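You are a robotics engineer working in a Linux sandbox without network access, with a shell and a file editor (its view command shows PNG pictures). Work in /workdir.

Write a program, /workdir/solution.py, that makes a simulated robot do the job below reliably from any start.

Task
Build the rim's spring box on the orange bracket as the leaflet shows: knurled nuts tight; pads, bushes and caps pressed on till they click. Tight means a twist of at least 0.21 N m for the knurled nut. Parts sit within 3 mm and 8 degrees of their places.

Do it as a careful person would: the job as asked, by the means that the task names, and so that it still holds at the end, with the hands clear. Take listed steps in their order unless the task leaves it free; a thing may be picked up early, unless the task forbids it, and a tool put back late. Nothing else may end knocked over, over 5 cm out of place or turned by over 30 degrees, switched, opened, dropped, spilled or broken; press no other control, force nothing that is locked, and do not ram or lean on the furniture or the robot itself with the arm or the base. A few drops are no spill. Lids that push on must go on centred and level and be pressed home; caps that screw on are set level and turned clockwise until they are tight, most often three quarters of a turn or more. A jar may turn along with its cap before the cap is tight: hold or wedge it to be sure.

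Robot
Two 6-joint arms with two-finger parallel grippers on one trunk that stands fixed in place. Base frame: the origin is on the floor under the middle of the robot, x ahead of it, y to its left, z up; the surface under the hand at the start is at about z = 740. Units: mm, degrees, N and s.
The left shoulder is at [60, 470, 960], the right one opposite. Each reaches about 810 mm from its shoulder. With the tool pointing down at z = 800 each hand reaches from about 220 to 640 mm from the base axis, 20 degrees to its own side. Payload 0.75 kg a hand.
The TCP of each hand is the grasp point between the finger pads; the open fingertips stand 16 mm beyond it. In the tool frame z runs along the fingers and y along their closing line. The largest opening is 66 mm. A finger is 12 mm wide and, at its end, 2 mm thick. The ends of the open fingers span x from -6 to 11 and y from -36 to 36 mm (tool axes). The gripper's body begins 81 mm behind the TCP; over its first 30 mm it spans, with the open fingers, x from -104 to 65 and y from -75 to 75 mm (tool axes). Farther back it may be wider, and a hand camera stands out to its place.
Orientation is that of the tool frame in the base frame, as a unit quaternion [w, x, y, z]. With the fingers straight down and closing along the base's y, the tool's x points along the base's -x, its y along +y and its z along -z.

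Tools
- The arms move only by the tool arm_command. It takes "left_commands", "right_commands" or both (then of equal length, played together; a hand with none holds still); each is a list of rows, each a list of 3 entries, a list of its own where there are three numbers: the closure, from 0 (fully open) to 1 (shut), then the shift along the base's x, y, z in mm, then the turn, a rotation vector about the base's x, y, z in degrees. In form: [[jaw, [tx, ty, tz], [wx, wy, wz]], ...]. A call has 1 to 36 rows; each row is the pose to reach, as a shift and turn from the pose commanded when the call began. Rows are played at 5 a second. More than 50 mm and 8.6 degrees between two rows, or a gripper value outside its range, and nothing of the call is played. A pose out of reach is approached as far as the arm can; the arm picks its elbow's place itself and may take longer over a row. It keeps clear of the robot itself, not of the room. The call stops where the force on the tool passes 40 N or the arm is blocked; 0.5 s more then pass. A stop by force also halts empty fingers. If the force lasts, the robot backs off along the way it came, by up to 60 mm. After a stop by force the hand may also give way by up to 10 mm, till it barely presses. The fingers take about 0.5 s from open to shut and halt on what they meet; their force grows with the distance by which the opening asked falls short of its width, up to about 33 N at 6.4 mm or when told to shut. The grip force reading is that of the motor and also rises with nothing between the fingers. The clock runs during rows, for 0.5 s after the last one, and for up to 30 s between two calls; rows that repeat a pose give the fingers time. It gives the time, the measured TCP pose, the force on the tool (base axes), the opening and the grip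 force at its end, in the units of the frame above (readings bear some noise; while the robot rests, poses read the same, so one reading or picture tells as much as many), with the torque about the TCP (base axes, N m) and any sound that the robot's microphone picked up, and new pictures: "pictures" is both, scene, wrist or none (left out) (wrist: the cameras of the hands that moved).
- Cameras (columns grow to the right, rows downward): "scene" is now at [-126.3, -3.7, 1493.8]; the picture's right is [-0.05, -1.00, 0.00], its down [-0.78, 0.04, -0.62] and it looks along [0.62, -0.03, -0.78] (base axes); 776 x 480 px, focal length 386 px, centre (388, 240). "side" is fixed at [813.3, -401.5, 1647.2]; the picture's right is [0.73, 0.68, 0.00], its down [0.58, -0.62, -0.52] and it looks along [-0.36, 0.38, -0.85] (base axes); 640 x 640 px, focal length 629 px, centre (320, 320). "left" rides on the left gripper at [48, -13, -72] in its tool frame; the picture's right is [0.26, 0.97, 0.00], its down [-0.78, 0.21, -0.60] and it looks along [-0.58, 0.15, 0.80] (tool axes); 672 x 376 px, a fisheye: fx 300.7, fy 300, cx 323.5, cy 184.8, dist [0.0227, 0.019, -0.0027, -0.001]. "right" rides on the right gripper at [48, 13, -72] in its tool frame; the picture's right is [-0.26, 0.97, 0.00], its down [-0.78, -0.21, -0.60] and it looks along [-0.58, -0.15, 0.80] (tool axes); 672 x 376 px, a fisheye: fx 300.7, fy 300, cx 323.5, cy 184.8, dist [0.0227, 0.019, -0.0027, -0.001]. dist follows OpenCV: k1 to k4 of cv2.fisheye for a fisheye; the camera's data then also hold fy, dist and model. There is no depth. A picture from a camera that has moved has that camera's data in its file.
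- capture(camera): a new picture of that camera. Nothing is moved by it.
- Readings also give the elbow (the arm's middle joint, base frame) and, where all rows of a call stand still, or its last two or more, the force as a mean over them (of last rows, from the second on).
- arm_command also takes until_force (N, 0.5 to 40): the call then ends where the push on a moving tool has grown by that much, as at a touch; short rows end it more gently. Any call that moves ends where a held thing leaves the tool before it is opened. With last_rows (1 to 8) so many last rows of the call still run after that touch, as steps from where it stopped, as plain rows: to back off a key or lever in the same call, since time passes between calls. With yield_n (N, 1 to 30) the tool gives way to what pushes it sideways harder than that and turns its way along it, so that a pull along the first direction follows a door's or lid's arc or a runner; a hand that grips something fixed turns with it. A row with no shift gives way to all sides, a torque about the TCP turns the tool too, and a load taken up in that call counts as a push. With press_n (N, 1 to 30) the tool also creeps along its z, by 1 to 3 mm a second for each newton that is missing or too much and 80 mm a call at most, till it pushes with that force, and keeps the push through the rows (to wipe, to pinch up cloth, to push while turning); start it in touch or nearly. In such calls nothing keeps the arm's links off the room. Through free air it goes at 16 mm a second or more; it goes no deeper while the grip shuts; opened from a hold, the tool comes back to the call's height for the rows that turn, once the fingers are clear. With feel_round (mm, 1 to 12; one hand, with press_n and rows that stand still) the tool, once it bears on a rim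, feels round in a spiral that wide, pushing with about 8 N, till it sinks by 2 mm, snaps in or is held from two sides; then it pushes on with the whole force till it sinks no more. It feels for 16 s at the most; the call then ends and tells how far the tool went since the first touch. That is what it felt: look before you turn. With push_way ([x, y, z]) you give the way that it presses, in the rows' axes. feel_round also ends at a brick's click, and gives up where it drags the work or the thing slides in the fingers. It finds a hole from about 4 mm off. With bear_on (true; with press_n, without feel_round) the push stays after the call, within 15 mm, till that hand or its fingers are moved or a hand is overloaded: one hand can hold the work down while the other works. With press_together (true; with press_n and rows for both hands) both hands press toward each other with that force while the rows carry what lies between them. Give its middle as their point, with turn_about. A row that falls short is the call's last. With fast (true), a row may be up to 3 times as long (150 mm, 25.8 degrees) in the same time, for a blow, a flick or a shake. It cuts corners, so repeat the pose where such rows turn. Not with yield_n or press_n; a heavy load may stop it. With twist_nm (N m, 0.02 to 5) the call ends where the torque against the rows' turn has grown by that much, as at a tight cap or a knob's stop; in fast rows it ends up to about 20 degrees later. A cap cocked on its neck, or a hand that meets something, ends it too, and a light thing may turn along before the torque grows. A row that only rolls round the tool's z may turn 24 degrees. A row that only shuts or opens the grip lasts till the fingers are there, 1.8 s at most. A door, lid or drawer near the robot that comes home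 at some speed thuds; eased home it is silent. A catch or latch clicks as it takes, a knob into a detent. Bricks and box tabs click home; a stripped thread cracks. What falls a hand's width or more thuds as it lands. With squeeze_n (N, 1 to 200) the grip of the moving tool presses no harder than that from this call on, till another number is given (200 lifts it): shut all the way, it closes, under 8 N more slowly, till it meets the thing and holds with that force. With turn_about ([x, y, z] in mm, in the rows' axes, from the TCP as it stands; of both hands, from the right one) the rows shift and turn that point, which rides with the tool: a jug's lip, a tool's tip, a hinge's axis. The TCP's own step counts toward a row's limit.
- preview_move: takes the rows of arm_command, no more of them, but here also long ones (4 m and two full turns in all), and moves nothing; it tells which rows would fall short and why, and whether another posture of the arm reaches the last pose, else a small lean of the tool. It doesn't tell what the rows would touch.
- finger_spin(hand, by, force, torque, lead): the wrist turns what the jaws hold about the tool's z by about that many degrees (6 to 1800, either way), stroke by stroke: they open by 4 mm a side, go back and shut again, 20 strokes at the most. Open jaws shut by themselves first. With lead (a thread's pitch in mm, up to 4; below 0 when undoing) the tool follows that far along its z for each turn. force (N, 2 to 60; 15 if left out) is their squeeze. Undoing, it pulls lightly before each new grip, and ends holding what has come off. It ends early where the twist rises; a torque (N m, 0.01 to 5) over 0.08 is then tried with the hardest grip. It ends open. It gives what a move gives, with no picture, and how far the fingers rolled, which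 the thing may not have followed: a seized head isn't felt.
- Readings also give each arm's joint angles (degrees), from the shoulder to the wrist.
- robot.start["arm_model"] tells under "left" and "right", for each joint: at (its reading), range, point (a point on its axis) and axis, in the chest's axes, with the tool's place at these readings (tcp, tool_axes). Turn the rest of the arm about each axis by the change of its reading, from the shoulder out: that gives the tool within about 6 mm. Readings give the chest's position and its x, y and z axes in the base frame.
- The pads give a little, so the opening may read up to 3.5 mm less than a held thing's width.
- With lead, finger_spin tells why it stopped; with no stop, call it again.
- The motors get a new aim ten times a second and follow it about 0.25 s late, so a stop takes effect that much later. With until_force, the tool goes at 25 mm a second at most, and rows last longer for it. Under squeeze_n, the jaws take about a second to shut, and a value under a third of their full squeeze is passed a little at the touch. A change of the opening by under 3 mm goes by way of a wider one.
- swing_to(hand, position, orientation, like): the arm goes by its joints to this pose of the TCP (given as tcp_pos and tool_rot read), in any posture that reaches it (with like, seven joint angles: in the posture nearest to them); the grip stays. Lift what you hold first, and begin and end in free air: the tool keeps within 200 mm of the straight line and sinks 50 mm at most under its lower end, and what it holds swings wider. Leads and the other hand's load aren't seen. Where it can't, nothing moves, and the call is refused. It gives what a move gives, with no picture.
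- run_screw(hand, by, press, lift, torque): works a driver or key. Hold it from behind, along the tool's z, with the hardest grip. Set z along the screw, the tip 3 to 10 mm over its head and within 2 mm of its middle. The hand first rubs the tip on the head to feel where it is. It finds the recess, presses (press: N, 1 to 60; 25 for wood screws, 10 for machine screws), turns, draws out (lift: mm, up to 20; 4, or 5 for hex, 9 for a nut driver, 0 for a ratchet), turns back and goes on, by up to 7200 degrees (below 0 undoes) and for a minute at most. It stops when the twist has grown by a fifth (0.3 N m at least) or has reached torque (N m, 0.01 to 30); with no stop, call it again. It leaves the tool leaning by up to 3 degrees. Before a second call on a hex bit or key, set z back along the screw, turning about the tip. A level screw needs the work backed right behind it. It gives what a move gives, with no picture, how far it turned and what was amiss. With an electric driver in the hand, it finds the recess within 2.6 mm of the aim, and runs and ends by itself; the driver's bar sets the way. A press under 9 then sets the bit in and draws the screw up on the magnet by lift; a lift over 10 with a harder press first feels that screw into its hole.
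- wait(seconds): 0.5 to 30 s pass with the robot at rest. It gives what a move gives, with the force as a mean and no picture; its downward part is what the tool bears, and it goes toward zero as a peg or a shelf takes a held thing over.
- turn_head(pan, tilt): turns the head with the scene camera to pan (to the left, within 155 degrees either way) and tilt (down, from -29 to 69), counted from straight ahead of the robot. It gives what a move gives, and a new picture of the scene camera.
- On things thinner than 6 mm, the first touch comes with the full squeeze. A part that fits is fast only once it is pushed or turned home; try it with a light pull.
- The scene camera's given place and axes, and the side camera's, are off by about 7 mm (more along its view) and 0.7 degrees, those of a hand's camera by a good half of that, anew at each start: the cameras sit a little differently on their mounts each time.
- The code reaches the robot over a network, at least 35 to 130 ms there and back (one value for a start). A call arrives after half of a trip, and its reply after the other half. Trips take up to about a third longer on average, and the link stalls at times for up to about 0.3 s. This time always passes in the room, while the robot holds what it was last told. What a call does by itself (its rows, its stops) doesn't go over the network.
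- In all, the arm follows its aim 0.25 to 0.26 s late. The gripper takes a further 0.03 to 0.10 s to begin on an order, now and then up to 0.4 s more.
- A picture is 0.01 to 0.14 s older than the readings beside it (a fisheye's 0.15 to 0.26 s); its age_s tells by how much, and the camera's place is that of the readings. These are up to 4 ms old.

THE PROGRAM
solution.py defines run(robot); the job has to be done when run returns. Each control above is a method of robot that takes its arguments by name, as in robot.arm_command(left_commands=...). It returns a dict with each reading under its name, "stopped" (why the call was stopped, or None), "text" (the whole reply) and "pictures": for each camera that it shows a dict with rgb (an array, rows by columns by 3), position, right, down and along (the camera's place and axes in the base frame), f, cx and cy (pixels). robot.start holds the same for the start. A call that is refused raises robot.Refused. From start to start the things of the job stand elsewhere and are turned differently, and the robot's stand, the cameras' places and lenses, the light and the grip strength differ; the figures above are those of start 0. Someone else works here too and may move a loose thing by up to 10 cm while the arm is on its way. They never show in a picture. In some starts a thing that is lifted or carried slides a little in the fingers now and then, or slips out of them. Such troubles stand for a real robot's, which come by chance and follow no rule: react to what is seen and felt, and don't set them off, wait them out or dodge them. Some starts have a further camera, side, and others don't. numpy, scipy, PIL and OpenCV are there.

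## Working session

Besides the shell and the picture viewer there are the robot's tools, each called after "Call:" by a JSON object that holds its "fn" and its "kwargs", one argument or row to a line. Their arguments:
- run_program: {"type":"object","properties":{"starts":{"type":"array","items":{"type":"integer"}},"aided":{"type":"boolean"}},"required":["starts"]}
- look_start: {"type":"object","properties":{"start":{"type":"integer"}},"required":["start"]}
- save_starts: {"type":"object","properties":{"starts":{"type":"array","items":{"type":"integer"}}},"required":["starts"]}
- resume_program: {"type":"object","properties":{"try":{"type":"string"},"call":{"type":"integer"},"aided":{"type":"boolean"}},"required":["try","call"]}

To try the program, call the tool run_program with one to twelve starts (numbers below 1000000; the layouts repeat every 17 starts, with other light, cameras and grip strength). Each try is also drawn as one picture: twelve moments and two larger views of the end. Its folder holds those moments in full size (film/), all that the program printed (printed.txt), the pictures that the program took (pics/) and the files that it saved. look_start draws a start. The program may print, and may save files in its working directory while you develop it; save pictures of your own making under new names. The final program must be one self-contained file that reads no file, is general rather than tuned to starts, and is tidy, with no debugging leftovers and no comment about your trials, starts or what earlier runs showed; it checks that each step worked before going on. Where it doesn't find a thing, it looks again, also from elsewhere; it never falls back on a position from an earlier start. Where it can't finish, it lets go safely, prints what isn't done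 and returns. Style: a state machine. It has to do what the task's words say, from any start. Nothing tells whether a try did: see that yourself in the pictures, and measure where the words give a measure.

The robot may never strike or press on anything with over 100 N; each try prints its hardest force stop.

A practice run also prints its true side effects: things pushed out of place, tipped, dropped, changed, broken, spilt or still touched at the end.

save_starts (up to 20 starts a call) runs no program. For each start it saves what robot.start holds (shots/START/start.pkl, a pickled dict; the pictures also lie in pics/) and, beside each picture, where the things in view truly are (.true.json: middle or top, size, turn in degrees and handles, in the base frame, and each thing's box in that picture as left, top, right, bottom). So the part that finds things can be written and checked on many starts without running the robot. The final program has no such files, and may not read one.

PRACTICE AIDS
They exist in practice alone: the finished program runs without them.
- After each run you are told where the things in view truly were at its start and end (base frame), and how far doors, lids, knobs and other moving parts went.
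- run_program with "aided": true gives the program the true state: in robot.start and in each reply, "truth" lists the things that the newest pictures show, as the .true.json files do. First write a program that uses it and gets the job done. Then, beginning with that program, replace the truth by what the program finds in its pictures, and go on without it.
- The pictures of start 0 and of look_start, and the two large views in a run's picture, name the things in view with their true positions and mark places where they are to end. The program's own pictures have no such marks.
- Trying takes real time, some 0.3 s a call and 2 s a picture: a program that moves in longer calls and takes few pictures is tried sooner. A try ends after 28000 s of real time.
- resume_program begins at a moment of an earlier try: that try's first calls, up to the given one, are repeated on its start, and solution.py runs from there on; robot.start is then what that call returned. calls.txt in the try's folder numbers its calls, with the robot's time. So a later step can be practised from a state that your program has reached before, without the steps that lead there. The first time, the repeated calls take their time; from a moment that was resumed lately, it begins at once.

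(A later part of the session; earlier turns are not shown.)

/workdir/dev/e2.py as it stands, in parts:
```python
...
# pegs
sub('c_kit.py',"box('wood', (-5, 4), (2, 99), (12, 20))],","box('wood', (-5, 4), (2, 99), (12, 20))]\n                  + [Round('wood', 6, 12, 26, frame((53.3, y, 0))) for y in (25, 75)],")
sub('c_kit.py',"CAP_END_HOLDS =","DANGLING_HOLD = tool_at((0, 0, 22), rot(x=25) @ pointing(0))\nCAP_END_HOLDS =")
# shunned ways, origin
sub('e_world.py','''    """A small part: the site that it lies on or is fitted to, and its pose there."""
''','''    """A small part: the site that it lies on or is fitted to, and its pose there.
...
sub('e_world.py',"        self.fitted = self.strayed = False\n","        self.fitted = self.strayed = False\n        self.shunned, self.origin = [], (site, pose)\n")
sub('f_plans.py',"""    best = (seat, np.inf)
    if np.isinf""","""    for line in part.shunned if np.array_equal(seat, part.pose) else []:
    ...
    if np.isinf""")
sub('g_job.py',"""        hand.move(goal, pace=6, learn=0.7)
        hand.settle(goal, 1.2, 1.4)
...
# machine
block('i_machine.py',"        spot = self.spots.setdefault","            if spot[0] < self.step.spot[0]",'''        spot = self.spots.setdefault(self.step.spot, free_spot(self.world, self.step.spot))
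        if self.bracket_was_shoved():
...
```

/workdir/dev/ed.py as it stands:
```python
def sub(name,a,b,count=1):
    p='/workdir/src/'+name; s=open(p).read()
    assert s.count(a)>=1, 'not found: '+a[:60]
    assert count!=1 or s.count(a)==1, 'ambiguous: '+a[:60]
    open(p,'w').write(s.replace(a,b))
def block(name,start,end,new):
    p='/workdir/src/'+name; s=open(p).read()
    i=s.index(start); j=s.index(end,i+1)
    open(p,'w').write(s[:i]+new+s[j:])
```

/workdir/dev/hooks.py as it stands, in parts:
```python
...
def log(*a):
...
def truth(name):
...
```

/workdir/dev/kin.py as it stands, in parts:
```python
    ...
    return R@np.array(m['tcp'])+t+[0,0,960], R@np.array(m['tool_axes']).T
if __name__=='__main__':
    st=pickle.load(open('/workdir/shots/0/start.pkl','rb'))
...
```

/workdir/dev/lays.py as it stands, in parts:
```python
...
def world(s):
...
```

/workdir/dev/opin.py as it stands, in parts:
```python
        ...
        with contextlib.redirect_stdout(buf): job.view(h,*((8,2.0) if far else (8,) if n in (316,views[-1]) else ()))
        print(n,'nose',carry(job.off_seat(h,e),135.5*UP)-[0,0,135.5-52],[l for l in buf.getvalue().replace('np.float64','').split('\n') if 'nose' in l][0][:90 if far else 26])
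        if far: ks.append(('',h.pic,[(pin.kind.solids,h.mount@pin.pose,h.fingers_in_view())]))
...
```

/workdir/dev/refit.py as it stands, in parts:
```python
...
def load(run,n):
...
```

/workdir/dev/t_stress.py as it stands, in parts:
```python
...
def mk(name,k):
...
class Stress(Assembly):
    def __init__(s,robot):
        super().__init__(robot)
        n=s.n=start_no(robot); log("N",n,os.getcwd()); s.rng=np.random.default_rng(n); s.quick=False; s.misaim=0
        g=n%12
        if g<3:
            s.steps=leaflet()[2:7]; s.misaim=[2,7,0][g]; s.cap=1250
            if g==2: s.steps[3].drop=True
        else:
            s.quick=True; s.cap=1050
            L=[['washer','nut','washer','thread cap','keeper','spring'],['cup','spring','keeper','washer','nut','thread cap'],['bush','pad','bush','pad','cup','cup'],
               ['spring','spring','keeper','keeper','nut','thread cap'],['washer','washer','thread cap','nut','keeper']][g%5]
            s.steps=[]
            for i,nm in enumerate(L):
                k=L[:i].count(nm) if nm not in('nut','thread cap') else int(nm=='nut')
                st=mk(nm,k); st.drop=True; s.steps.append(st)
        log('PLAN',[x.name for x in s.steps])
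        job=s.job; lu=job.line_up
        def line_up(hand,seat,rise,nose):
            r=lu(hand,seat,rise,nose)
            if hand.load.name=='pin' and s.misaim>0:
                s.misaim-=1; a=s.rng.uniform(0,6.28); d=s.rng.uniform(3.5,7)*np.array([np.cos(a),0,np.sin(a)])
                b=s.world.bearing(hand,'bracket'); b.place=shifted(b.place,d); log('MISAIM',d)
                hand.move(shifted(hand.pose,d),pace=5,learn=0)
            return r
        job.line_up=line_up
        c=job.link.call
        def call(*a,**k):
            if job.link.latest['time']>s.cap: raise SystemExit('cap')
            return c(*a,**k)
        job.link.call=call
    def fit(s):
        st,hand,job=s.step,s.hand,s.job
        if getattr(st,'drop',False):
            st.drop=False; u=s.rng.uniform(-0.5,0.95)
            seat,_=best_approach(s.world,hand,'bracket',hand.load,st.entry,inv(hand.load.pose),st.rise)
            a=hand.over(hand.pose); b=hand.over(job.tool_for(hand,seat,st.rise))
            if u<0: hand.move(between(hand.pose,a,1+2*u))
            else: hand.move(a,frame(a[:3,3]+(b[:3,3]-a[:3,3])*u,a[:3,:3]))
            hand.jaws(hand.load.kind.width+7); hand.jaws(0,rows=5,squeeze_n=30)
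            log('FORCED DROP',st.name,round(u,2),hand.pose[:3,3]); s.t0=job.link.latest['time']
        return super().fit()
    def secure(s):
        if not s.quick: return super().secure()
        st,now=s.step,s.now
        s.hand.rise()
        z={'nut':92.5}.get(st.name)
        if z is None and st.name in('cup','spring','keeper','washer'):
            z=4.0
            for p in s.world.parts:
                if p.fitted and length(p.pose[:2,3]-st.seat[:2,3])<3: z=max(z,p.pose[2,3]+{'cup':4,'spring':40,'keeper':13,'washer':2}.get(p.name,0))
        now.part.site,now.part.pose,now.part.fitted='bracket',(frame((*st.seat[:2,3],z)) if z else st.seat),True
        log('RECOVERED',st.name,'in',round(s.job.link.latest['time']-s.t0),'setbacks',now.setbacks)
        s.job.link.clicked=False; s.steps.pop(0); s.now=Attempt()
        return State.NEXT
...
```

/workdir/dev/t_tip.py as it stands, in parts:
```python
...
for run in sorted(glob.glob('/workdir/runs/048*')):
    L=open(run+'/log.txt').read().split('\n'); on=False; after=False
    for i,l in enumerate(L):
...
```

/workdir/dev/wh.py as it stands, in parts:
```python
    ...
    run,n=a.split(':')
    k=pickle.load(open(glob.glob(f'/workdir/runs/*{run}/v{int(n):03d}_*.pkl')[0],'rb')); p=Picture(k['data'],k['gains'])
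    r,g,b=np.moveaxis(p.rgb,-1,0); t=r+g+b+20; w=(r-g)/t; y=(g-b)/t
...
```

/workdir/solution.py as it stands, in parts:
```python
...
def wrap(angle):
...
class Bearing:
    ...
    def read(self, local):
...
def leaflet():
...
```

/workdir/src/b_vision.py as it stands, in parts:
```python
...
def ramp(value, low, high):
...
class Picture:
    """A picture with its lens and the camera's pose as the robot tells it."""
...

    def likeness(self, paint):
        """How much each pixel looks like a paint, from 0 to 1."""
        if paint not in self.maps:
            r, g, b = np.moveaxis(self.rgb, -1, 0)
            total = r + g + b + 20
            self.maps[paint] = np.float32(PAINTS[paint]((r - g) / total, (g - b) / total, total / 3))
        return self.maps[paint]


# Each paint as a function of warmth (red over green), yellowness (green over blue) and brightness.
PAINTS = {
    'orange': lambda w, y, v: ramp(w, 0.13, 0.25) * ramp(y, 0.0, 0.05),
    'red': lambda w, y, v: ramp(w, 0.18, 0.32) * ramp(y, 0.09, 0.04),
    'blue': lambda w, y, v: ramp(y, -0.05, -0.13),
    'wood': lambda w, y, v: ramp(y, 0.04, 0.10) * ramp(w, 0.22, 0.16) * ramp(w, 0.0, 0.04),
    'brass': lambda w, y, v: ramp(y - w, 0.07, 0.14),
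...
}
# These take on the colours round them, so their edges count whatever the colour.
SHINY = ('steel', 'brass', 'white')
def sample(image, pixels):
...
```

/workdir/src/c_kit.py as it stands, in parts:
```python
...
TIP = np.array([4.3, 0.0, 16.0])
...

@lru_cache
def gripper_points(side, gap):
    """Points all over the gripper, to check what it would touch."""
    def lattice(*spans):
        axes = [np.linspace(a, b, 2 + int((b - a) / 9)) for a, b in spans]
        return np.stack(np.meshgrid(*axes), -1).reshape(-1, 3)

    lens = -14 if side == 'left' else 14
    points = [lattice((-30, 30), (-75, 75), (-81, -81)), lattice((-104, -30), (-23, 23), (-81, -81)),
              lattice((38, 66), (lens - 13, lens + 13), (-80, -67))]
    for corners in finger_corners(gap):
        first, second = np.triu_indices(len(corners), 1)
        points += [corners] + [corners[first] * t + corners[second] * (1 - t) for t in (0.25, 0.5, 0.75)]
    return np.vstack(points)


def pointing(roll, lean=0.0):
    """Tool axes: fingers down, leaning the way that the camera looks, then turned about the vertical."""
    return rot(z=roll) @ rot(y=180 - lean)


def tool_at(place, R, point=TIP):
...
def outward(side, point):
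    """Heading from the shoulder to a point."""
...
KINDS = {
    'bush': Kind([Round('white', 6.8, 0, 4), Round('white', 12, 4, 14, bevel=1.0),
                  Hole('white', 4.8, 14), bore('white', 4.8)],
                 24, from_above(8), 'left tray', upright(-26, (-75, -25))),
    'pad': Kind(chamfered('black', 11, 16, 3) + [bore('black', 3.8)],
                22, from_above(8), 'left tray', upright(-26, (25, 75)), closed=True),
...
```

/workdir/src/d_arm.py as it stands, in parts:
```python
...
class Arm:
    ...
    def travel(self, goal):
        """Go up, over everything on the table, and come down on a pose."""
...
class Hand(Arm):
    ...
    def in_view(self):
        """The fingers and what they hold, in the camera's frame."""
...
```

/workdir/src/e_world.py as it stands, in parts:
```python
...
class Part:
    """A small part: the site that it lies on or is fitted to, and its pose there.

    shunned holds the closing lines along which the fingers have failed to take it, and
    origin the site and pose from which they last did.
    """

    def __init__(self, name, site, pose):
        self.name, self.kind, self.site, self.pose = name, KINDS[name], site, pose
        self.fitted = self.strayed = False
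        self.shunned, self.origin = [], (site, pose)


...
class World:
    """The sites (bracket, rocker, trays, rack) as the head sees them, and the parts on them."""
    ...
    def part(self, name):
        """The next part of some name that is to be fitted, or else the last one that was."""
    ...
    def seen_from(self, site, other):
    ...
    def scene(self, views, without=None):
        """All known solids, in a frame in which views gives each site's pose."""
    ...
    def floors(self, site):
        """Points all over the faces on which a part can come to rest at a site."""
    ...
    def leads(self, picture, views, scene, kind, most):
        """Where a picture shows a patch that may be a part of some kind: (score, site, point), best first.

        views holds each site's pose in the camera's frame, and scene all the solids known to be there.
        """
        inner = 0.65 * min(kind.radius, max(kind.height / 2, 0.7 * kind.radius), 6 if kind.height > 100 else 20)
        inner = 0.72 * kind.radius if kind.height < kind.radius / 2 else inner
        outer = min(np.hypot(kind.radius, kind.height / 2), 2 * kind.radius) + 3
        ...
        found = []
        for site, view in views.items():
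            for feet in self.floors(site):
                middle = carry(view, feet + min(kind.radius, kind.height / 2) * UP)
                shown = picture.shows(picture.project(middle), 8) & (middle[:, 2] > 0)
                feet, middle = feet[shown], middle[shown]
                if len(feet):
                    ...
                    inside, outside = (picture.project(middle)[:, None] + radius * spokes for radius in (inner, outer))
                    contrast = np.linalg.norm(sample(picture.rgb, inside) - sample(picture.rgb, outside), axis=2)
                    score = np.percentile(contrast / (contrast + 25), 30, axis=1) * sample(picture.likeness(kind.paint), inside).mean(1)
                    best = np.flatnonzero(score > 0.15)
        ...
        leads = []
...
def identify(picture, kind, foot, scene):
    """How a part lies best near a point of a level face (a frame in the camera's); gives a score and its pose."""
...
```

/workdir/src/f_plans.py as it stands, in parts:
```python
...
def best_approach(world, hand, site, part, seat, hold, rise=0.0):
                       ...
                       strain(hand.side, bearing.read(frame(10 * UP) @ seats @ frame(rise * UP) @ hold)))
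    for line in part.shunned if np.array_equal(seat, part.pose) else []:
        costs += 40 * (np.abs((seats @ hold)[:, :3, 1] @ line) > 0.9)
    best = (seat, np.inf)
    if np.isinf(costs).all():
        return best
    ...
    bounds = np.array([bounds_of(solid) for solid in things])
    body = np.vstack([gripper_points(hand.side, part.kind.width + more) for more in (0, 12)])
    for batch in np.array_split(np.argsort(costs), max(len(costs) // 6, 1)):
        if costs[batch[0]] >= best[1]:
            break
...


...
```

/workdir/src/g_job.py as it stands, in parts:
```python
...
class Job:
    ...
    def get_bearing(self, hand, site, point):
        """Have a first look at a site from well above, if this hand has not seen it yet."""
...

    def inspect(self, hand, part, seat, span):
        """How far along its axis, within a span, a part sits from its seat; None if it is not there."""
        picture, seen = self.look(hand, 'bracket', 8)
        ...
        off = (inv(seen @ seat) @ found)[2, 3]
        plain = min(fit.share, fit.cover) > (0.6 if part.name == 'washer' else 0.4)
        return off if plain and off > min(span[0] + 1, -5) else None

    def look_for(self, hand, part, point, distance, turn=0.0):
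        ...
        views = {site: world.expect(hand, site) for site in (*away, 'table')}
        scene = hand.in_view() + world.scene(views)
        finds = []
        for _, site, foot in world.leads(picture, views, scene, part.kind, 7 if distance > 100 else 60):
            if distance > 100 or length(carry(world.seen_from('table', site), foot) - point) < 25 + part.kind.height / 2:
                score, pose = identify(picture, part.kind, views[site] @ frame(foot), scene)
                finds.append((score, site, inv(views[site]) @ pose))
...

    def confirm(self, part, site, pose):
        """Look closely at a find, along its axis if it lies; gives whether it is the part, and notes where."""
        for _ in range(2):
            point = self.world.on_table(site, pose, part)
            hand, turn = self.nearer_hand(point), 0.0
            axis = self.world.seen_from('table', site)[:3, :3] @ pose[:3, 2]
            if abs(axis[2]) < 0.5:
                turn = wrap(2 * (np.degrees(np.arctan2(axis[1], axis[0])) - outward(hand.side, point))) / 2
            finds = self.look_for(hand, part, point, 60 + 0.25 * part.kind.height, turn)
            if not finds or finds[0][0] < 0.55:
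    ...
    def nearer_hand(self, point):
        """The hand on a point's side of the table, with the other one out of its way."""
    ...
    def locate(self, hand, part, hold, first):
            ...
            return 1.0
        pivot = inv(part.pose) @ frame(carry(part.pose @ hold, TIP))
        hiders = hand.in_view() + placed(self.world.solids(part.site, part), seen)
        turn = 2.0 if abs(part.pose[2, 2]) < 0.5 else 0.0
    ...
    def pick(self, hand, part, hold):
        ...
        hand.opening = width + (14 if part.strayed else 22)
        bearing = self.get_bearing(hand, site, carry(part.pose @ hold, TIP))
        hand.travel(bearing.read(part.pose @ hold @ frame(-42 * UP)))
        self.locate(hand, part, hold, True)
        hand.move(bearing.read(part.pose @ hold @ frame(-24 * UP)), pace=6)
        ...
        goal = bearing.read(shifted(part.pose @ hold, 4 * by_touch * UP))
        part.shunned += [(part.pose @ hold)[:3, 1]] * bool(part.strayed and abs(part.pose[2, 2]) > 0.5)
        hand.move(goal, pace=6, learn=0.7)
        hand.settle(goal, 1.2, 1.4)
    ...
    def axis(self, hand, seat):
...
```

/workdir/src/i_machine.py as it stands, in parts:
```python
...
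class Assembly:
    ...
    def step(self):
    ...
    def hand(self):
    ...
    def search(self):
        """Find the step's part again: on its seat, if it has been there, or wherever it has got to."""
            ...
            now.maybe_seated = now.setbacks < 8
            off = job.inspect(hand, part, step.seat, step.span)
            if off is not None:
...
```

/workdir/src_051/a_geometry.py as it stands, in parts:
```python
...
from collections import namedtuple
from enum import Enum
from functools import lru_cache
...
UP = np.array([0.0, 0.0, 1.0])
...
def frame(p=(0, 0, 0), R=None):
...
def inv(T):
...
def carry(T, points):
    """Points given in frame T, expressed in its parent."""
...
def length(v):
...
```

View /workdir/m.png

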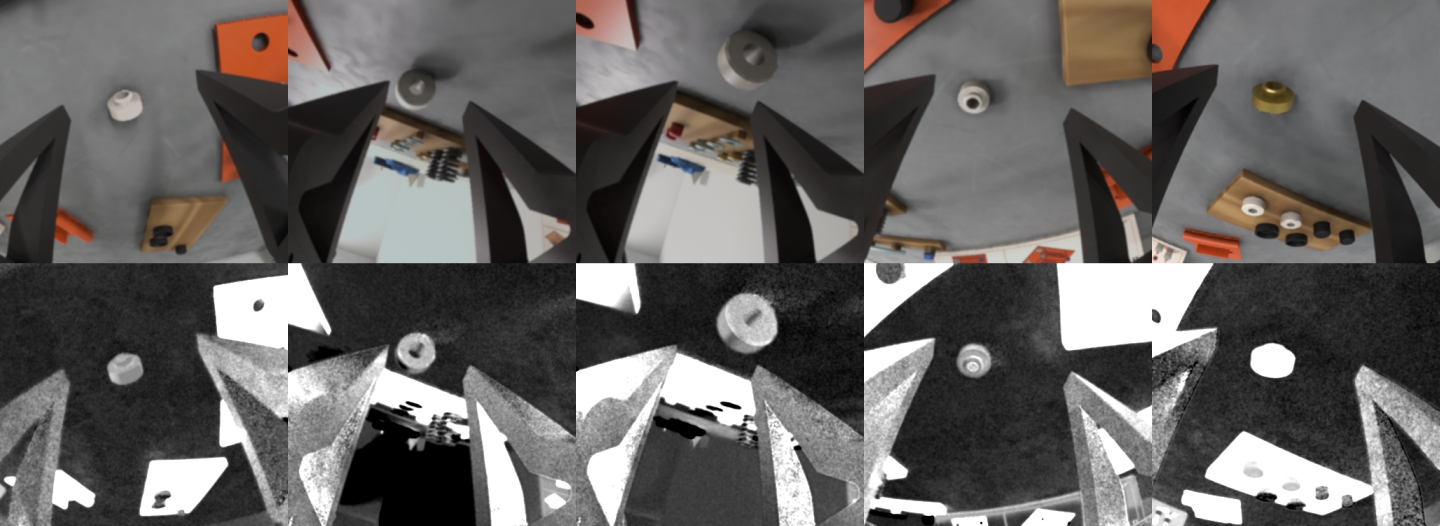

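```bash
cd /workdir/dev; sed -n 1,12p ../src/a_geometry.py; python3 - <<'EOF'
from ed import *
sub('b_vision.py','''    def likeness(self, paint):
        """How much each pixel looks like a paint, from 0 to 1."""
        if paint not in self.maps:
            r, g, b = np.moveaxis(self.rgb, -1, 0)
            total = r + g + b + 20
            self.maps[paint] = np.float32(PAINTS[paint]((r - g) / total, (g - b) / total, total / 3))
        return self.maps[paint]
''','''    def tones(self):
        """Each pixel's warmth (red over green), yellowness (green over blue) and brightness."""
        r, g, b = np.moveaxis(self.rgb, -1, 0)
        total = r + g + b + 20
        return (r - g) / total, (g - b) / total, total / 3

    def likeness(self, paint):
        """How much each pixel looks like a paint, from 0 to 1."""
        if paint not in self.maps:
            self.maps[paint] = np.float32(PAINTS[paint](*self.tones()))
        return self.maps[paint]

    def tuned(self, paint, site):
        """The picture as it is read for a part at a site: on the table, a paint's tint is told from that and deepened."""
        w, y, v = self.tones()
        table = (v > 65) & (np.abs(w) + np.abs(y) < 0.04)
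        if site != 'table' or paint not in TINTS or table.mean() < 0.02:
            return self
        tint = np.float32(TINTS[paint](w - np.median(w[table]), y - np.median(y[table]), v / np.median(v[table])))
        other = copy(self)
        other.rgb = self.rgb + tint[..., None] * np.float32([-20, 8, 12] if paint == 'steel' else [12, 4, -16])
        other.maps = {**self.maps, paint: tint}
        return other
''')
sub('b_vision.py','# Each paint as a function of warmth (red over green), yellowness (green over blue) and brightness.','# Each paint as a function of warmth, yellowness and brightness.')
sub('b_vision.py','''# These take on the colours''','''# Some of them again, as functions of how these differ from the table's.
TINTS = {
    'steel': lambda w, y, v: ramp(w, -0.01, -0.03) * ramp(v, 0.25, 0.45) * ramp(y, -0.14, -0.07),
    'white': lambda w, y, v: (np.maximum(ramp(w + y, 0.007, 0.02), ramp(v, 1.4, 1.7))
                              * ramp(np.abs(w) + np.abs(y), 0.14, 0.06) * ramp(v, 0.4, 0.6)),
    'brass': lambda w, y, v: ramp(y, 0.03, 0.09) * ramp(y - w, -0.02, 0.06),
}
# These take on the colours''')
sub('a_geometry.py','from enum import','from copy import copy\nfrom enum import')
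sub('e_world.py','''        for site, view in views.items():
            for feet in self.floors(site):
''','''        for site, view in views.items():
            tuned = picture.tuned(kind.paint, site)
            for feet in self.floors(site):
''')
sub('e_world.py','''np.linalg.norm(sample(picture.rgb, inside) - sample(picture.rgb, outside), axis=2)''','''np.linalg.norm(sample(tuned.rgb, inside) - sample(tuned.rgb, outside), axis=2)''')
sub('e_world.py','''sample(picture.likeness(kind.paint), inside)''','''sample(tuned.likeness(kind.paint), inside)''')
sub('g_job.py','identify(picture, part.kind,','identify(picture.tuned(part.kind.paint, site), part.kind,')
sub('g_job.py','''        pivot = inv(part.pose) @ frame(carry(part.pose @ hold, TIP))
''','''        picture = picture.tuned(part.kind.paint, part.site)
        pivot = inv(part.pose) @ frame(carry(part.pose @ hold, TIP))
''')
sub('b_vision.py','''        w, y, v = self.tones()
        table = (v > 65) & (np.abs(w) + np.abs(y) < 0.04)
        if site != 'table' or paint not in TINTS or table.mean() < 0.02:
            return self
''','''        if site != 'table' or paint not in TINTS:
            return self
        w, y, v = self.tones()
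        table = (v > 65) & (np.abs(w) + np.abs(y) < 0.04)
        if not table.any():
            return self
''')
EOF
cat > ohunt.py <<'EOF'
import sys,glob,pickle,re,time; sys.path.insert(0,'/workdir/src')
from i_machine import *
import hooks, e_world, g_job, b_vision
for m in (e_world,g_job,b_vision): m.log=lambda *a:None; m.keep=lambda *a,**k:None
def one(a):
    run,n=a.split(':')
    f=glob.glob(f'/workdir/runs/*{run}/v{int(n):03d}_*.pkl')[0]
    k=pickle.load(open(f,'rb')); p=Picture(k['data'],k['gains']); kind=KINDS[k['name']]
    w=World.__new__(World); w.places=k['places']; w.parts=[]
    w.floors=lambda s: k['floors'][s] if s!='table' else World.floors(w,s)
    line=[l for l in open(f.rsplit('/',1)[0]+'/log.txt') if f'v{int(n):03d}_' in l][0]
    line=line.replace('np.float64','').replace('.0,',',').replace('.0]',']').replace(', ',',')
    if 'head' in f:
        L=w.leads(p,k['views'],k['scene'],kind,4)
        return f"{a} HEAD {k['name']} new {[(round(float(s),2),carry(w.seen_from('table',site),ft).round().tolist()) for s,site,ft in L]}\n     old {line[line.index('] [')+2:][:130].strip()}"
    m=re.search(r'\[([-\d. ]+)\] ([\d.]+) \[',line[line.index('LOOK'):]); point=np.array(m.group(1).split(),float); dist=float(m.group(2))
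    t=time.time(); finds=[]
    for _,site,foot in w.leads(p,k['views'],k['scene'],kind,7 if dist>100 else 60):
        if dist>100 or length(carry(w.seen_from('table',site),foot)-point)<25+kind.height/2:
            s,pose=identify(p.tuned(kind.paint,site),kind,k['views'][site]@frame(foot),k['scene'])
            P=w.seen_from('table',site)@inv(k['views'][site])@pose
            finds.append((round(float(s),2),site,carry(P,kind.height/2*UP).round().astype(int).tolist(),P[:3,2].round(1).tolist()))
    finds.sort(reverse=True)
    old=line[line.index('LOOK')+m.end()-1:]
    return f"{a} {k['name']} d{dist:.0f} {line[line.index('TRUE'):].split(' v')[0]} {time.time()-t:.0f}s\n     new {str(finds[:2]).replace(', ',',')}\n     old {old[:88].strip()}"
if __name__=='__main__':
    from multiprocessing import Pool
    for r in Pool(2).imap(one,sys.argv[1:]): print(r)
EOF
cd ..; time python3 dev/ohunt.py 304:53 304:55 304:59 304:69 305:120 305:122 305:126 305:130 305:132 305:177 305:179 305:181 307:215 307:220 307:253 308:215 308:217 308:221 308:293 302:291 302:293 2>&1 | cut -c1-190
```

```text
import re
from collections import namedtuple
from enum import Enum
from functools import lru_cache

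import cv2
import numpy as np
from scipy.linalg import block_diag
from scipy.spatial import ConvexHull
from scipy.spatial.transform import Rotation
import sys; sys.path.insert(0, '/workdir/dev')  #dev
from hooks import log, keep, LINK, TRUTH, ckpt, restore, said, truth  #dev
304:53 HEAD washer new [(0.36, [415.0, -105.0, 0.0]), (0.2, [719.0, -376.0, 12.0]), (0.2, [387.0, -37.0, 4.0])]
     old [(0.29,[410,-110,0]),(0.24,[385,-115,0]),(0.22,[365,-290,0]),(0.25,[400,-50,0])] v053_head
304:55 washer d125 TRUE [402,-86,741] [442,-193,761] 0s
     new [(1.25,'table',[411,-105,1],[-0.0,-0.0,1.0]),(0.79,'rack',[720,-380,14],[0.0,-0.0,1.0])]
     old [((0.25),'table',[413,-121,1],[-0,-0,1]),((0.2),'table',[387,-115,1],[-0,-0,1]),((0.13),
304:59 washer d60 TRUE [402,-86,741] [442,-193,761] 0s
     new [(1.28,'table',[412,-107,1],[0.0,0.0,1.0])]
     old [((0.34),'table',[406,-124,1],[-0,-0,1]),((-0.03),'table',[405,-86,1],[0,-0,1])] TRUE [4
304:69 washer d60 TRUE [402,-86,741] [442,-193,761] 0s
     new [(1.29,'table',[416,-111,1],[0.0,-0.0,1.0])]
     old [((0.45),'table',[411,-108,1],[0,-0,1]),((0.36),'table',[394,-122,1],[0,0,1]),((-0.11),'
305:120 HEAD nut new [(0.66, [385.0, -165.0, 0.0]), (0.41, [387.0, -62.0, 4.0]), (0.27, [619.0, -387.0, 12.0]), (0.26, [616.0, -362.0, 12.0])]
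     old [(0.63,[395,-165,0]),(0.41,[387,-62,4]),(0.45,[565,-250,0]),(0.46,[560,-295,0])] v120_head
305:122 nut d125 TRUE [375,-155,754]T90 1s
     new [(1.13,'table',[382,-165,13],[-1.0,0.2,-0.0]),(0.8,'left tray',[558,181,26],[-0.4,0.9,0.0])]
     old [((0.79),'table',[223,-24,14],[-0.1,-1,-0]),((0.69),'table',[387,-161,14],[-1,-0.3,-0]),
305:126 nut d63 TRUE [375,-155,754]T90 0s
     new [(1.25,'table',[384,-164,13],[-1.0,0.2,-0.0])]
     old [((0.54),'table',[384,-164,14],[-0.9,-0.5,-0]),((0.52),'table',[380,-165,14],[-1,-0.2,0]
305:130 nut d63 TRUE [375,-155,754]T90 0s
     new [(1.26,'table',[383,-164,13],[-1.0,0.2,-0.0])]
     old [((0.67),'table',[386,-164,14],[-0.7,0.7,-0]),((0.5),'table',[381,-161,14],[-0.7,-0.7,0]
305:132 nut d63 TRUE [375,-155,754]T90 0s
     new [(1.21,'table',[383,-163,13],[-1.0,0.2,-0.0])]
     old [((0.56),'table',[387,-167,6],[0,-0,1]),((0.43),'table',[380,-161,14],[-0.3,0.9,0])] TRU
305:177 nut d63 TRUE [301,-189,746] 0s
     new [(0.33,'table',[310,-197,14],[-1.0,0.2,-0.0])]
     old [((0.54),'table',[306,-207,13],[-0,-1,-0]),((0.2),'table',[316,-194,6],[0,0,1]),((-0.14)
305:179 HEAD nut new [(0.68, [310.0, -195.0, 0.0]), (0.41, [387.0, -62.0, 4.0]), (0.26, [619.0, -387.0, 12.0]), (0.25, [486.0, 213.0, 12.0])]
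     old [(0.6,[310,-195,0]),(0.41,[485,-155,0]),(0.45,[560,-250,0]),(0.44,[560,-295,0])] v179_head
305:181 nut d125 TRUE [301,-189,746] 1s
     new [(1.21,'table',[308,-198,6],[-0.0,0.0,1.0]),(0.76,'rack',[630,-381,26],[-0.6,-0.8,-0.0])]
     old [((0.87),'table',[422,153,14],[-0.9,0.4,-0]),((0.76),'rack',[630,-381,26],[-0.7,-0.7,-0]
307:215 bush d64 TRUE [457,87,747]T180 0s
     new [(1.29,'table',[452,89,8],[0.0,-0.0,-1.0])]
     old [((1.23),'table',[453,89,7],[0,-0,-1]),((-0.15),'table',[461,113,12],[-0.9,-0.5,-0])] TR
307:220 bush d64 TRUE [467,0,752]T90 1s
     new [(0.37,'table',[462,-2,7],[-0.0,-0.0,1.0]),(0.27,'table',[469,4,12],[0.9,-0.4,0.0])]
     old [((0.75),'table',[466,8,7],[-0,0,-1]),((0.63),'table',[462,-2,7],[-0,0,1])] TRUE [467,0,
307:253 bush d125 TRUE [467,0,752]T90 2s
     new [(1.36,'table',[460,-3,12],[0.0,1.0,-0.0]),(1.16,'bracket',[350,112,15],[-0.3,0.9,0.0])]
     old [((1.37),'table',[460,-3,12],[0.1,1,-0]),((0.79),'table',[692,-139,12],[-0.4,-0.9,0]),((
308:215 keeper d63 TRUE [342,7,796] [332,140,754]T90 0s
     new [(-0.0,'table',[336,142,6],[-0.0,-0.0,-1.0])]
     old [] TRUE [342,7,796] [332,140,754]T90 v215_hunt
308:217 HEAD keeper new [(0.64, [330.0, 150.0, 0.0])]
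     old [] v217_head
308:221 keeper d63 TRUE [342,7,796] [332,140,754]T90 0s
     new [(1.11,'table',[328,146,14],[0.8,0.5,0.0])]
     old [((0.65),'table',[329,145,14],[0.9,0.4,-0])] TRUE [342,7,796] [332,140,754]T90 v221_hunt
308:293 keeper d63 TRUE [342,7,796] [332,140,754]T90 0s
     new [(1.1,'table',[328,146,14],[0.9,0.5,0.0])]
     old [((0.54),'table',[328,146,14],[0.8,0.5,0])] TRUE [342,7,796] [332,140,754]T90 v293_hunt
302:291 HEAD pin new [(0.6, [440.0, -200.0, 0.0]), (0.57, [440.0, -230.0, 0.0]), (0.54, [430.0, -270.0, 0.0]), (0.51, [445.0, -150.0, 0.0])]
     old [(0.7,[265,-90,0]),(0.67,[440,-275,0]),(0.54,[440,-245,0]),(0.7,[635,-235,0])] v291_head
302:293 pin d125 TRUE [433,-198,747]T92 5s
     new [(0.77,'table',[433,-205,7],[0.1,1.0,-0.0]),(0.76,'table',[433,-205,7],[0.1,1.0,-0.0])]
     old [((0.86),'table',[439,-252,7],[0.1,1,-0]),((0.61),'left tray',[512,275,20],[0.3,1,-0]),(
real	0m9.903s
user	0m14.374s
sys	0m0.204s
```

```bash
cd /workdir/dev; python3 - <<'EOF'
from ed import *
sub('g_job.py','scene = hand.in_view() + world.scene(views)\n','scene = hand.in_view() + world.scene(views, part)\n')
sub('g_job.py','''        part.shunned += [(part.pose @ hold)[:3, 1]] * bool(part.strayed and abs(part.pose[2, 2]) > 0.5)
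''','')
sub('g_job.py','''        bearing = self.get_bearing(hand, site, carry(part.pose @ hold, TIP))
        hand.travel(''','''        bearing = self.get_bearing(hand, site, carry(part.pose @ hold, TIP))
        part.shunned += [part.pose @ hold] * part.strayed
        hand.travel(''')
sub('f_plans.py','''    for line in part.shunned if np.array_equal(seat, part.pose) else []:
        costs += 40 * (np.abs((seats @ hold)[:, :3, 1] @ line) > 0.9)
''','''    for tool in part.shunned if np.array_equal(seat, part.pose) else []:
        alike = np.abs(((seats @ hold) * tool).sum(1))
        costs += 40 * (alike[:, 1] > 0.9 if abs(seat[2, 2]) > 0.5 else alike[:, 2] > 0.98)
''')
sub('e_world.py','''    shunned holds the closing lines along which the fingers have failed to take it, and
''','''    shunned holds the tool's poses in which the fingers have failed to take it, and
''')
sub('f_plans.py','''for more in (0, 12)])
''','''for more in (0, 12)]
                     + [wrist_points(hand.side)] * (part.strayed or site == 'table'))
''')
block('c_kit.py','@lru_cache\ndef gripper_points','    lens = -14','''def lattice(*spans):
    axes = [np.linspace(a, b, 2 + int((b - a) / 9) if b > a else 1) for a, b in spans]
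    return np.stack(np.meshgrid(*axes), -1).reshape(-1, 3)


@lru_cache
def wrist_points(side):
    """Points round the room that the hand takes up behind its fingers, as it comes in along them."""
    lens, depth = -14 if side == 'left' else 14, (-150, -88)
    faces = [((x, x), (-79, 79)) for x in (-34, 34)] + [((-34, 34), (y, y)) for y in (-79, 79)]
    faces += [((70, 70), (lens - 17, lens + 17)), ((-108, -108), (-27, 27))]
    return np.vstack([lattice(*face, depth) for face in faces])


@lru_cache
def gripper_points(side, gap):
    """Points all over the gripper, to check what it would touch."""
''')
EOF
cd ..; grep -h -B3 "INSPECT pin " runs/052_start30[012]/log.txt | grep -E "INSPECT|v[0-9]+_part" | sed 's/  */ /g' | cut -c1-130 | head -40
```

```text
[ 403.8 #257] part [-0. 0.2 -9.4 -0.1 -0.4 0. ] share 0.6 cover 0.21 80 v172_part
[ 403.8 #257] part [ -0.3 0.2 -12.2 -0.1 -0.1 0. ] share 0.52 cover 0.15 53 v173_part
[ 403.8 #257] part [ 0. -0. -0.3 -0. 0. -0. ] share 0.38 cover 0.06 29 v174_part
[ 403.8 #257] INSPECT pin [ -1.5 0.4 -77.3 0.2 0.6 0. ] 0.84 0.64 TRUE [260.0,-79.0,771.0]T88
[ 432.0 #277] part [-0.2 0.1 -0.1 -0.1 -0.1 0. ] share 0.74 cover 0.51 56 v181_part
[ 432.0 #277] INSPECT pin [-0.2 0.1 -0.1 -0.1 -0.1 0. ] 0.74 0.51 TRUE [259.0,-2.0,771.0]T90
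[ 490.4 #306] part [-2.3 0.6 -2. -0. -0.7 -0. ] share 0.39 cover 0.69 55 v197_part
[ 490.4 #306] part [-0.3 -0.1 10.5 0. -0.1 0. ] share 0.38 cover 0.4 26 v198_part
[ 490.4 #306] part [-0.3 0.1 4.7 -0. -0. 0. ] share 0.79 cover 0.57 60 v199_part
[ 490.4 #306] INSPECT pin [-0.3 0.1 -0. -0. -0. 0. ] 0.79 0.57 TRUE [259.0,-2.0,771.0]T90
[ 560.3 #350] part [-0.1 -0.1 -0.1 0. 0. -0. ] share 1.0 cover 0.99 55 v216_part
[ 560.3 #350] INSPECT pin cap [-0.1 -0.1 -0.1 0. 0. -0. ] 1.0 0.99 TRUE [260.0,65.0,771.0]T90
[ 548.2 #339] part [ -2.1 0.3 -15.2 -0.1 -0.4 -0. ] share 0.17 cover 0.42 25 v288_part
[ 548.2 #339] part [ -0.1 0.2 -10. -0. -0. 0. ] share 0.44 cover 0.15 43 v289_part
[ 548.2 #339] part [ 0.1 0. -0.8 -0. 0. -0. ] share 0.33 cover 0.06 25 v290_part
[ 548.2 #339] INSPECT pin [ -0. 0.1 -85.4 0. 0. 0. ] 0.76 0.69 TRUE [255.0,-79.0,770.0]T87
[ 577.1 #359] part [-0.3 0. 0.1 -0. -0.1 -0. ] share 0.72 cover 0.48 55 v297_part
[ 577.1 #359] INSPECT pin [-0.3 0. 0.1 -0. -0.1 -0. ] 0.72 0.48 TRUE [264.0,1.0,771.0]T90
[ 611.9 #377] part [-1.4 0.3 -1.8 -0. -0.7 -0. ] share 0.33 cover 0.76 44 v310_part
[ 611.9 #377] part [-0.4 -0.1 10.6 0. -0.1 0. ] share 0.41 cover 0.41 29 v311_part
[ 611.9 #377] part [-0.3 0.1 5.2 -0.1 -0. -0. ] share 0.88 cover 0.55 67 v312_part
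[ 611.9 #377] INSPECT pin [-0.3 0.1 0.4 -0.1 -0. -0. ] 0.88 0.55 TRUE [264.0,1.0,771.0]T90
[ 671.8 #417] part [-0.2 -0.2 -0.8 -0.1 -0. -0. ] share 0.98 cover 1.0 61 v327_part
[ 671.8 #417] INSPECT pin cap [-0.2 -0.2 -0.8 -0.1 -0. -0. ] 0.98 1.0 TRUE [272.0,68.0,771.0]T90
[ 391.8 #239] part [-0.3 -0. 8.2 -0.1 0.2 -0. ] share 0.52 cover 0.54 62 v102_part
[ 391.8 #239] part [-0.3 -0. -7.3 -0.1 0.2 -0. ] share 0.51 cover 0.54 61 v103_part
[ 391.8 #239] part [-0.3 0.1 -9. 0.1 -0.1 -0. ] share 0.33 cover 0.43 30 v104_part
[ 391.8 #239] INSPECT pin [ -0.3 -0. -27.6 -0.1 0.2 -0. ] 0.52 0.54 TRUE [433.0,-198.0,747.0]T92
[ 396.4 #242] part [-1.4 0.4 -5.6 -0. -0.2 0. ] share 0.26 cover 0.44 36 v110_part
[ 396.4 #242] part [-0.2 0.1 -7.7 -0. -0. -0. ] share 0.25 cover 0.23 27 v111_part
[ 396.4 #242] part [ 0. -0. 1.3 0. 0. 0. ] share 0.13 cover 0.0 10 v112_part
[ 396.4 #242] INSPECT pin [ -1.4 0.4 -41.3 -0. -0.2 0. ] 0.26 0.44 TRUE [433.0,-198.0,747.0]T92
[ 425.8 #260] part [ 0. 0. -0.7 -0. 0. -0. ] share 0.29 cover 0.0 22 v117_part
[ 425.8 #260] INSPECT pin [ 0. 0. -0.7 -0. 0. -0. ] 0.29 0.0 TRUE [433.0,-198.0,747.0]T92
[ 435.8 #267] part [-0.6 0.1 8.1 -0.1 -0.1 -0. ] share 0.5 cover 0.55 60 v123_part
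[ 435.8 #267] part [-0.5 0.1 -7.4 -0.2 -0.1 -0. ] share 0.5 cover 0.55 59 v124_part
[ 435.8 #267] part [-0.2 0.1 -8.9 0.1 -0.1 0. ] share 0.28 cover 0.42 26 v125_part
[ 435.8 #267] INSPECT pin [ -0.6 0.1 -27.7 -0.1 -0.1 -0. ] 0.5 0.55 TRUE [433.0,-198.0,747.0]T92
[ 440.6 #270] part [-1.7 0.5 -6.2 -0. -0.3 0. ] share 0.26 cover 0.42 36 v131_part
[ 440.6 #270] part [ 0.2 0. -3.2 -0. 0. 0. ] share 0.3 cover 0.21 29 v132_part
```

```bash
cd /workdir/dev; python3 - <<'EOF'
from ed import *
sub('g_job.py','''    def inspect(self, hand, part, seat, span):
        """How far along its axis, within a span, a part sits from its seat; None if it is not there."""''','''    def inspect(self, hand, part, seat, span, expected=True):
        """How far along its axis, within a span, a part sits from its seat; None if it is not there."""''')
sub('g_job.py','''(0.6 if part.name == 'washer' else 0.4)
''','''(0.6 if part.name == 'washer' else 0.4) and (expected or fit.share > 0.6)
''')
sub('i_machine.py','step.seat, step.span)','step.seat, step.span, now.released)')
# look from another side on later hunts
sub('g_job.py','''            hand, turn = self.nearer_hand(point), 0.0
''','''            hand, turn = self.nearer_hand(point), (0, 60, -60)[len(part.shunned) % 3]
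''')
sub('g_job.py','''            if abs(axis[2]) < 0.5:
                turn = wrap(2 * (np.degrees(np.arctan2(axis[1], axis[0])) - outward(hand.side, point))) / 2
''','''            if abs(axis[2]) < 0.5:
                turn = wrap(turn + 2 * (np.degrees(np.arctan2(axis[1], axis[0])) - outward(hand.side, point))) / 2
''')
sub('g_job.py','''        """Look closely at a find, along its axis if it lies; gives whether it is the part, and notes where."""''','''        """Look closely at a find; gives whether it is the part, and notes where.

        The hand looks along a part that lies, and from another side after each failure to take it.
        """''')
s=open('t_stress.py').read()
i=s.index("        g=n%12"); j=s.index("        log('PLAN'")
s=s[:i]+'''        g=n%10; s.urange=(-0.5,0.95); s.t0=0
        if g<3:
            s.steps=leaflet()[2:7]; s.cap=1300
            for k in [(3,4),(2,3),(4,3)][g]: s.steps[k].drop=True
        elif g<7:
            L=leaflet(); s.steps=L[2:5]+L[7+g%2::2]; s.cap=1450; s.urange=(0.78,1.08)
            for k in [(3,5,7),(4,6,8),(6,7,8),(3,4,5)][g-3]: s.steps[k].drop=True
            if g==6: s.steps=s.steps[:6]
            if g==3: s.steps=s.steps[:8]
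        else:
            s.quick=True; s.cap=1000
            L=[['bush','pad','bush','cup'],['washer','keeper','washer','nut','thread cap']][g%2]
            s.steps=[]
            for i,nm in enumerate(L):
                k=L[:i].count(nm) if nm not in('nut','thread cap') else int(nm=='nut')
                st=mk(nm,k); st.drop=True; s.steps.append(st)
'''+s[j:]
s=s.replace("u=s.rng.uniform(-0.5,0.95)","u=s.rng.uniform(*s.urange); st.dropped=True")
s=s.replace("        if not s.quick: return super().secure()\n","        if not s.quick:\n            if getattr(s.step,'dropped',0): log('RECOVERED',s.step.name,'in',round(s.job.link.latest['time']-s.t0),'setbacks',s.now.setbacks,truth(s.step.name))\n            return super().secure()\n")
open('t_stress.py','w').write(s)
EOF
cd ..; python3 -c "
import sys; sys.path.insert(0,'dev'); import t_stress
from c_kit import *
print(len(wrist_points('left')),len(gripper_points('left',20)))"; cp dev/t_stress.py solution.py
```

```text
552 748
```

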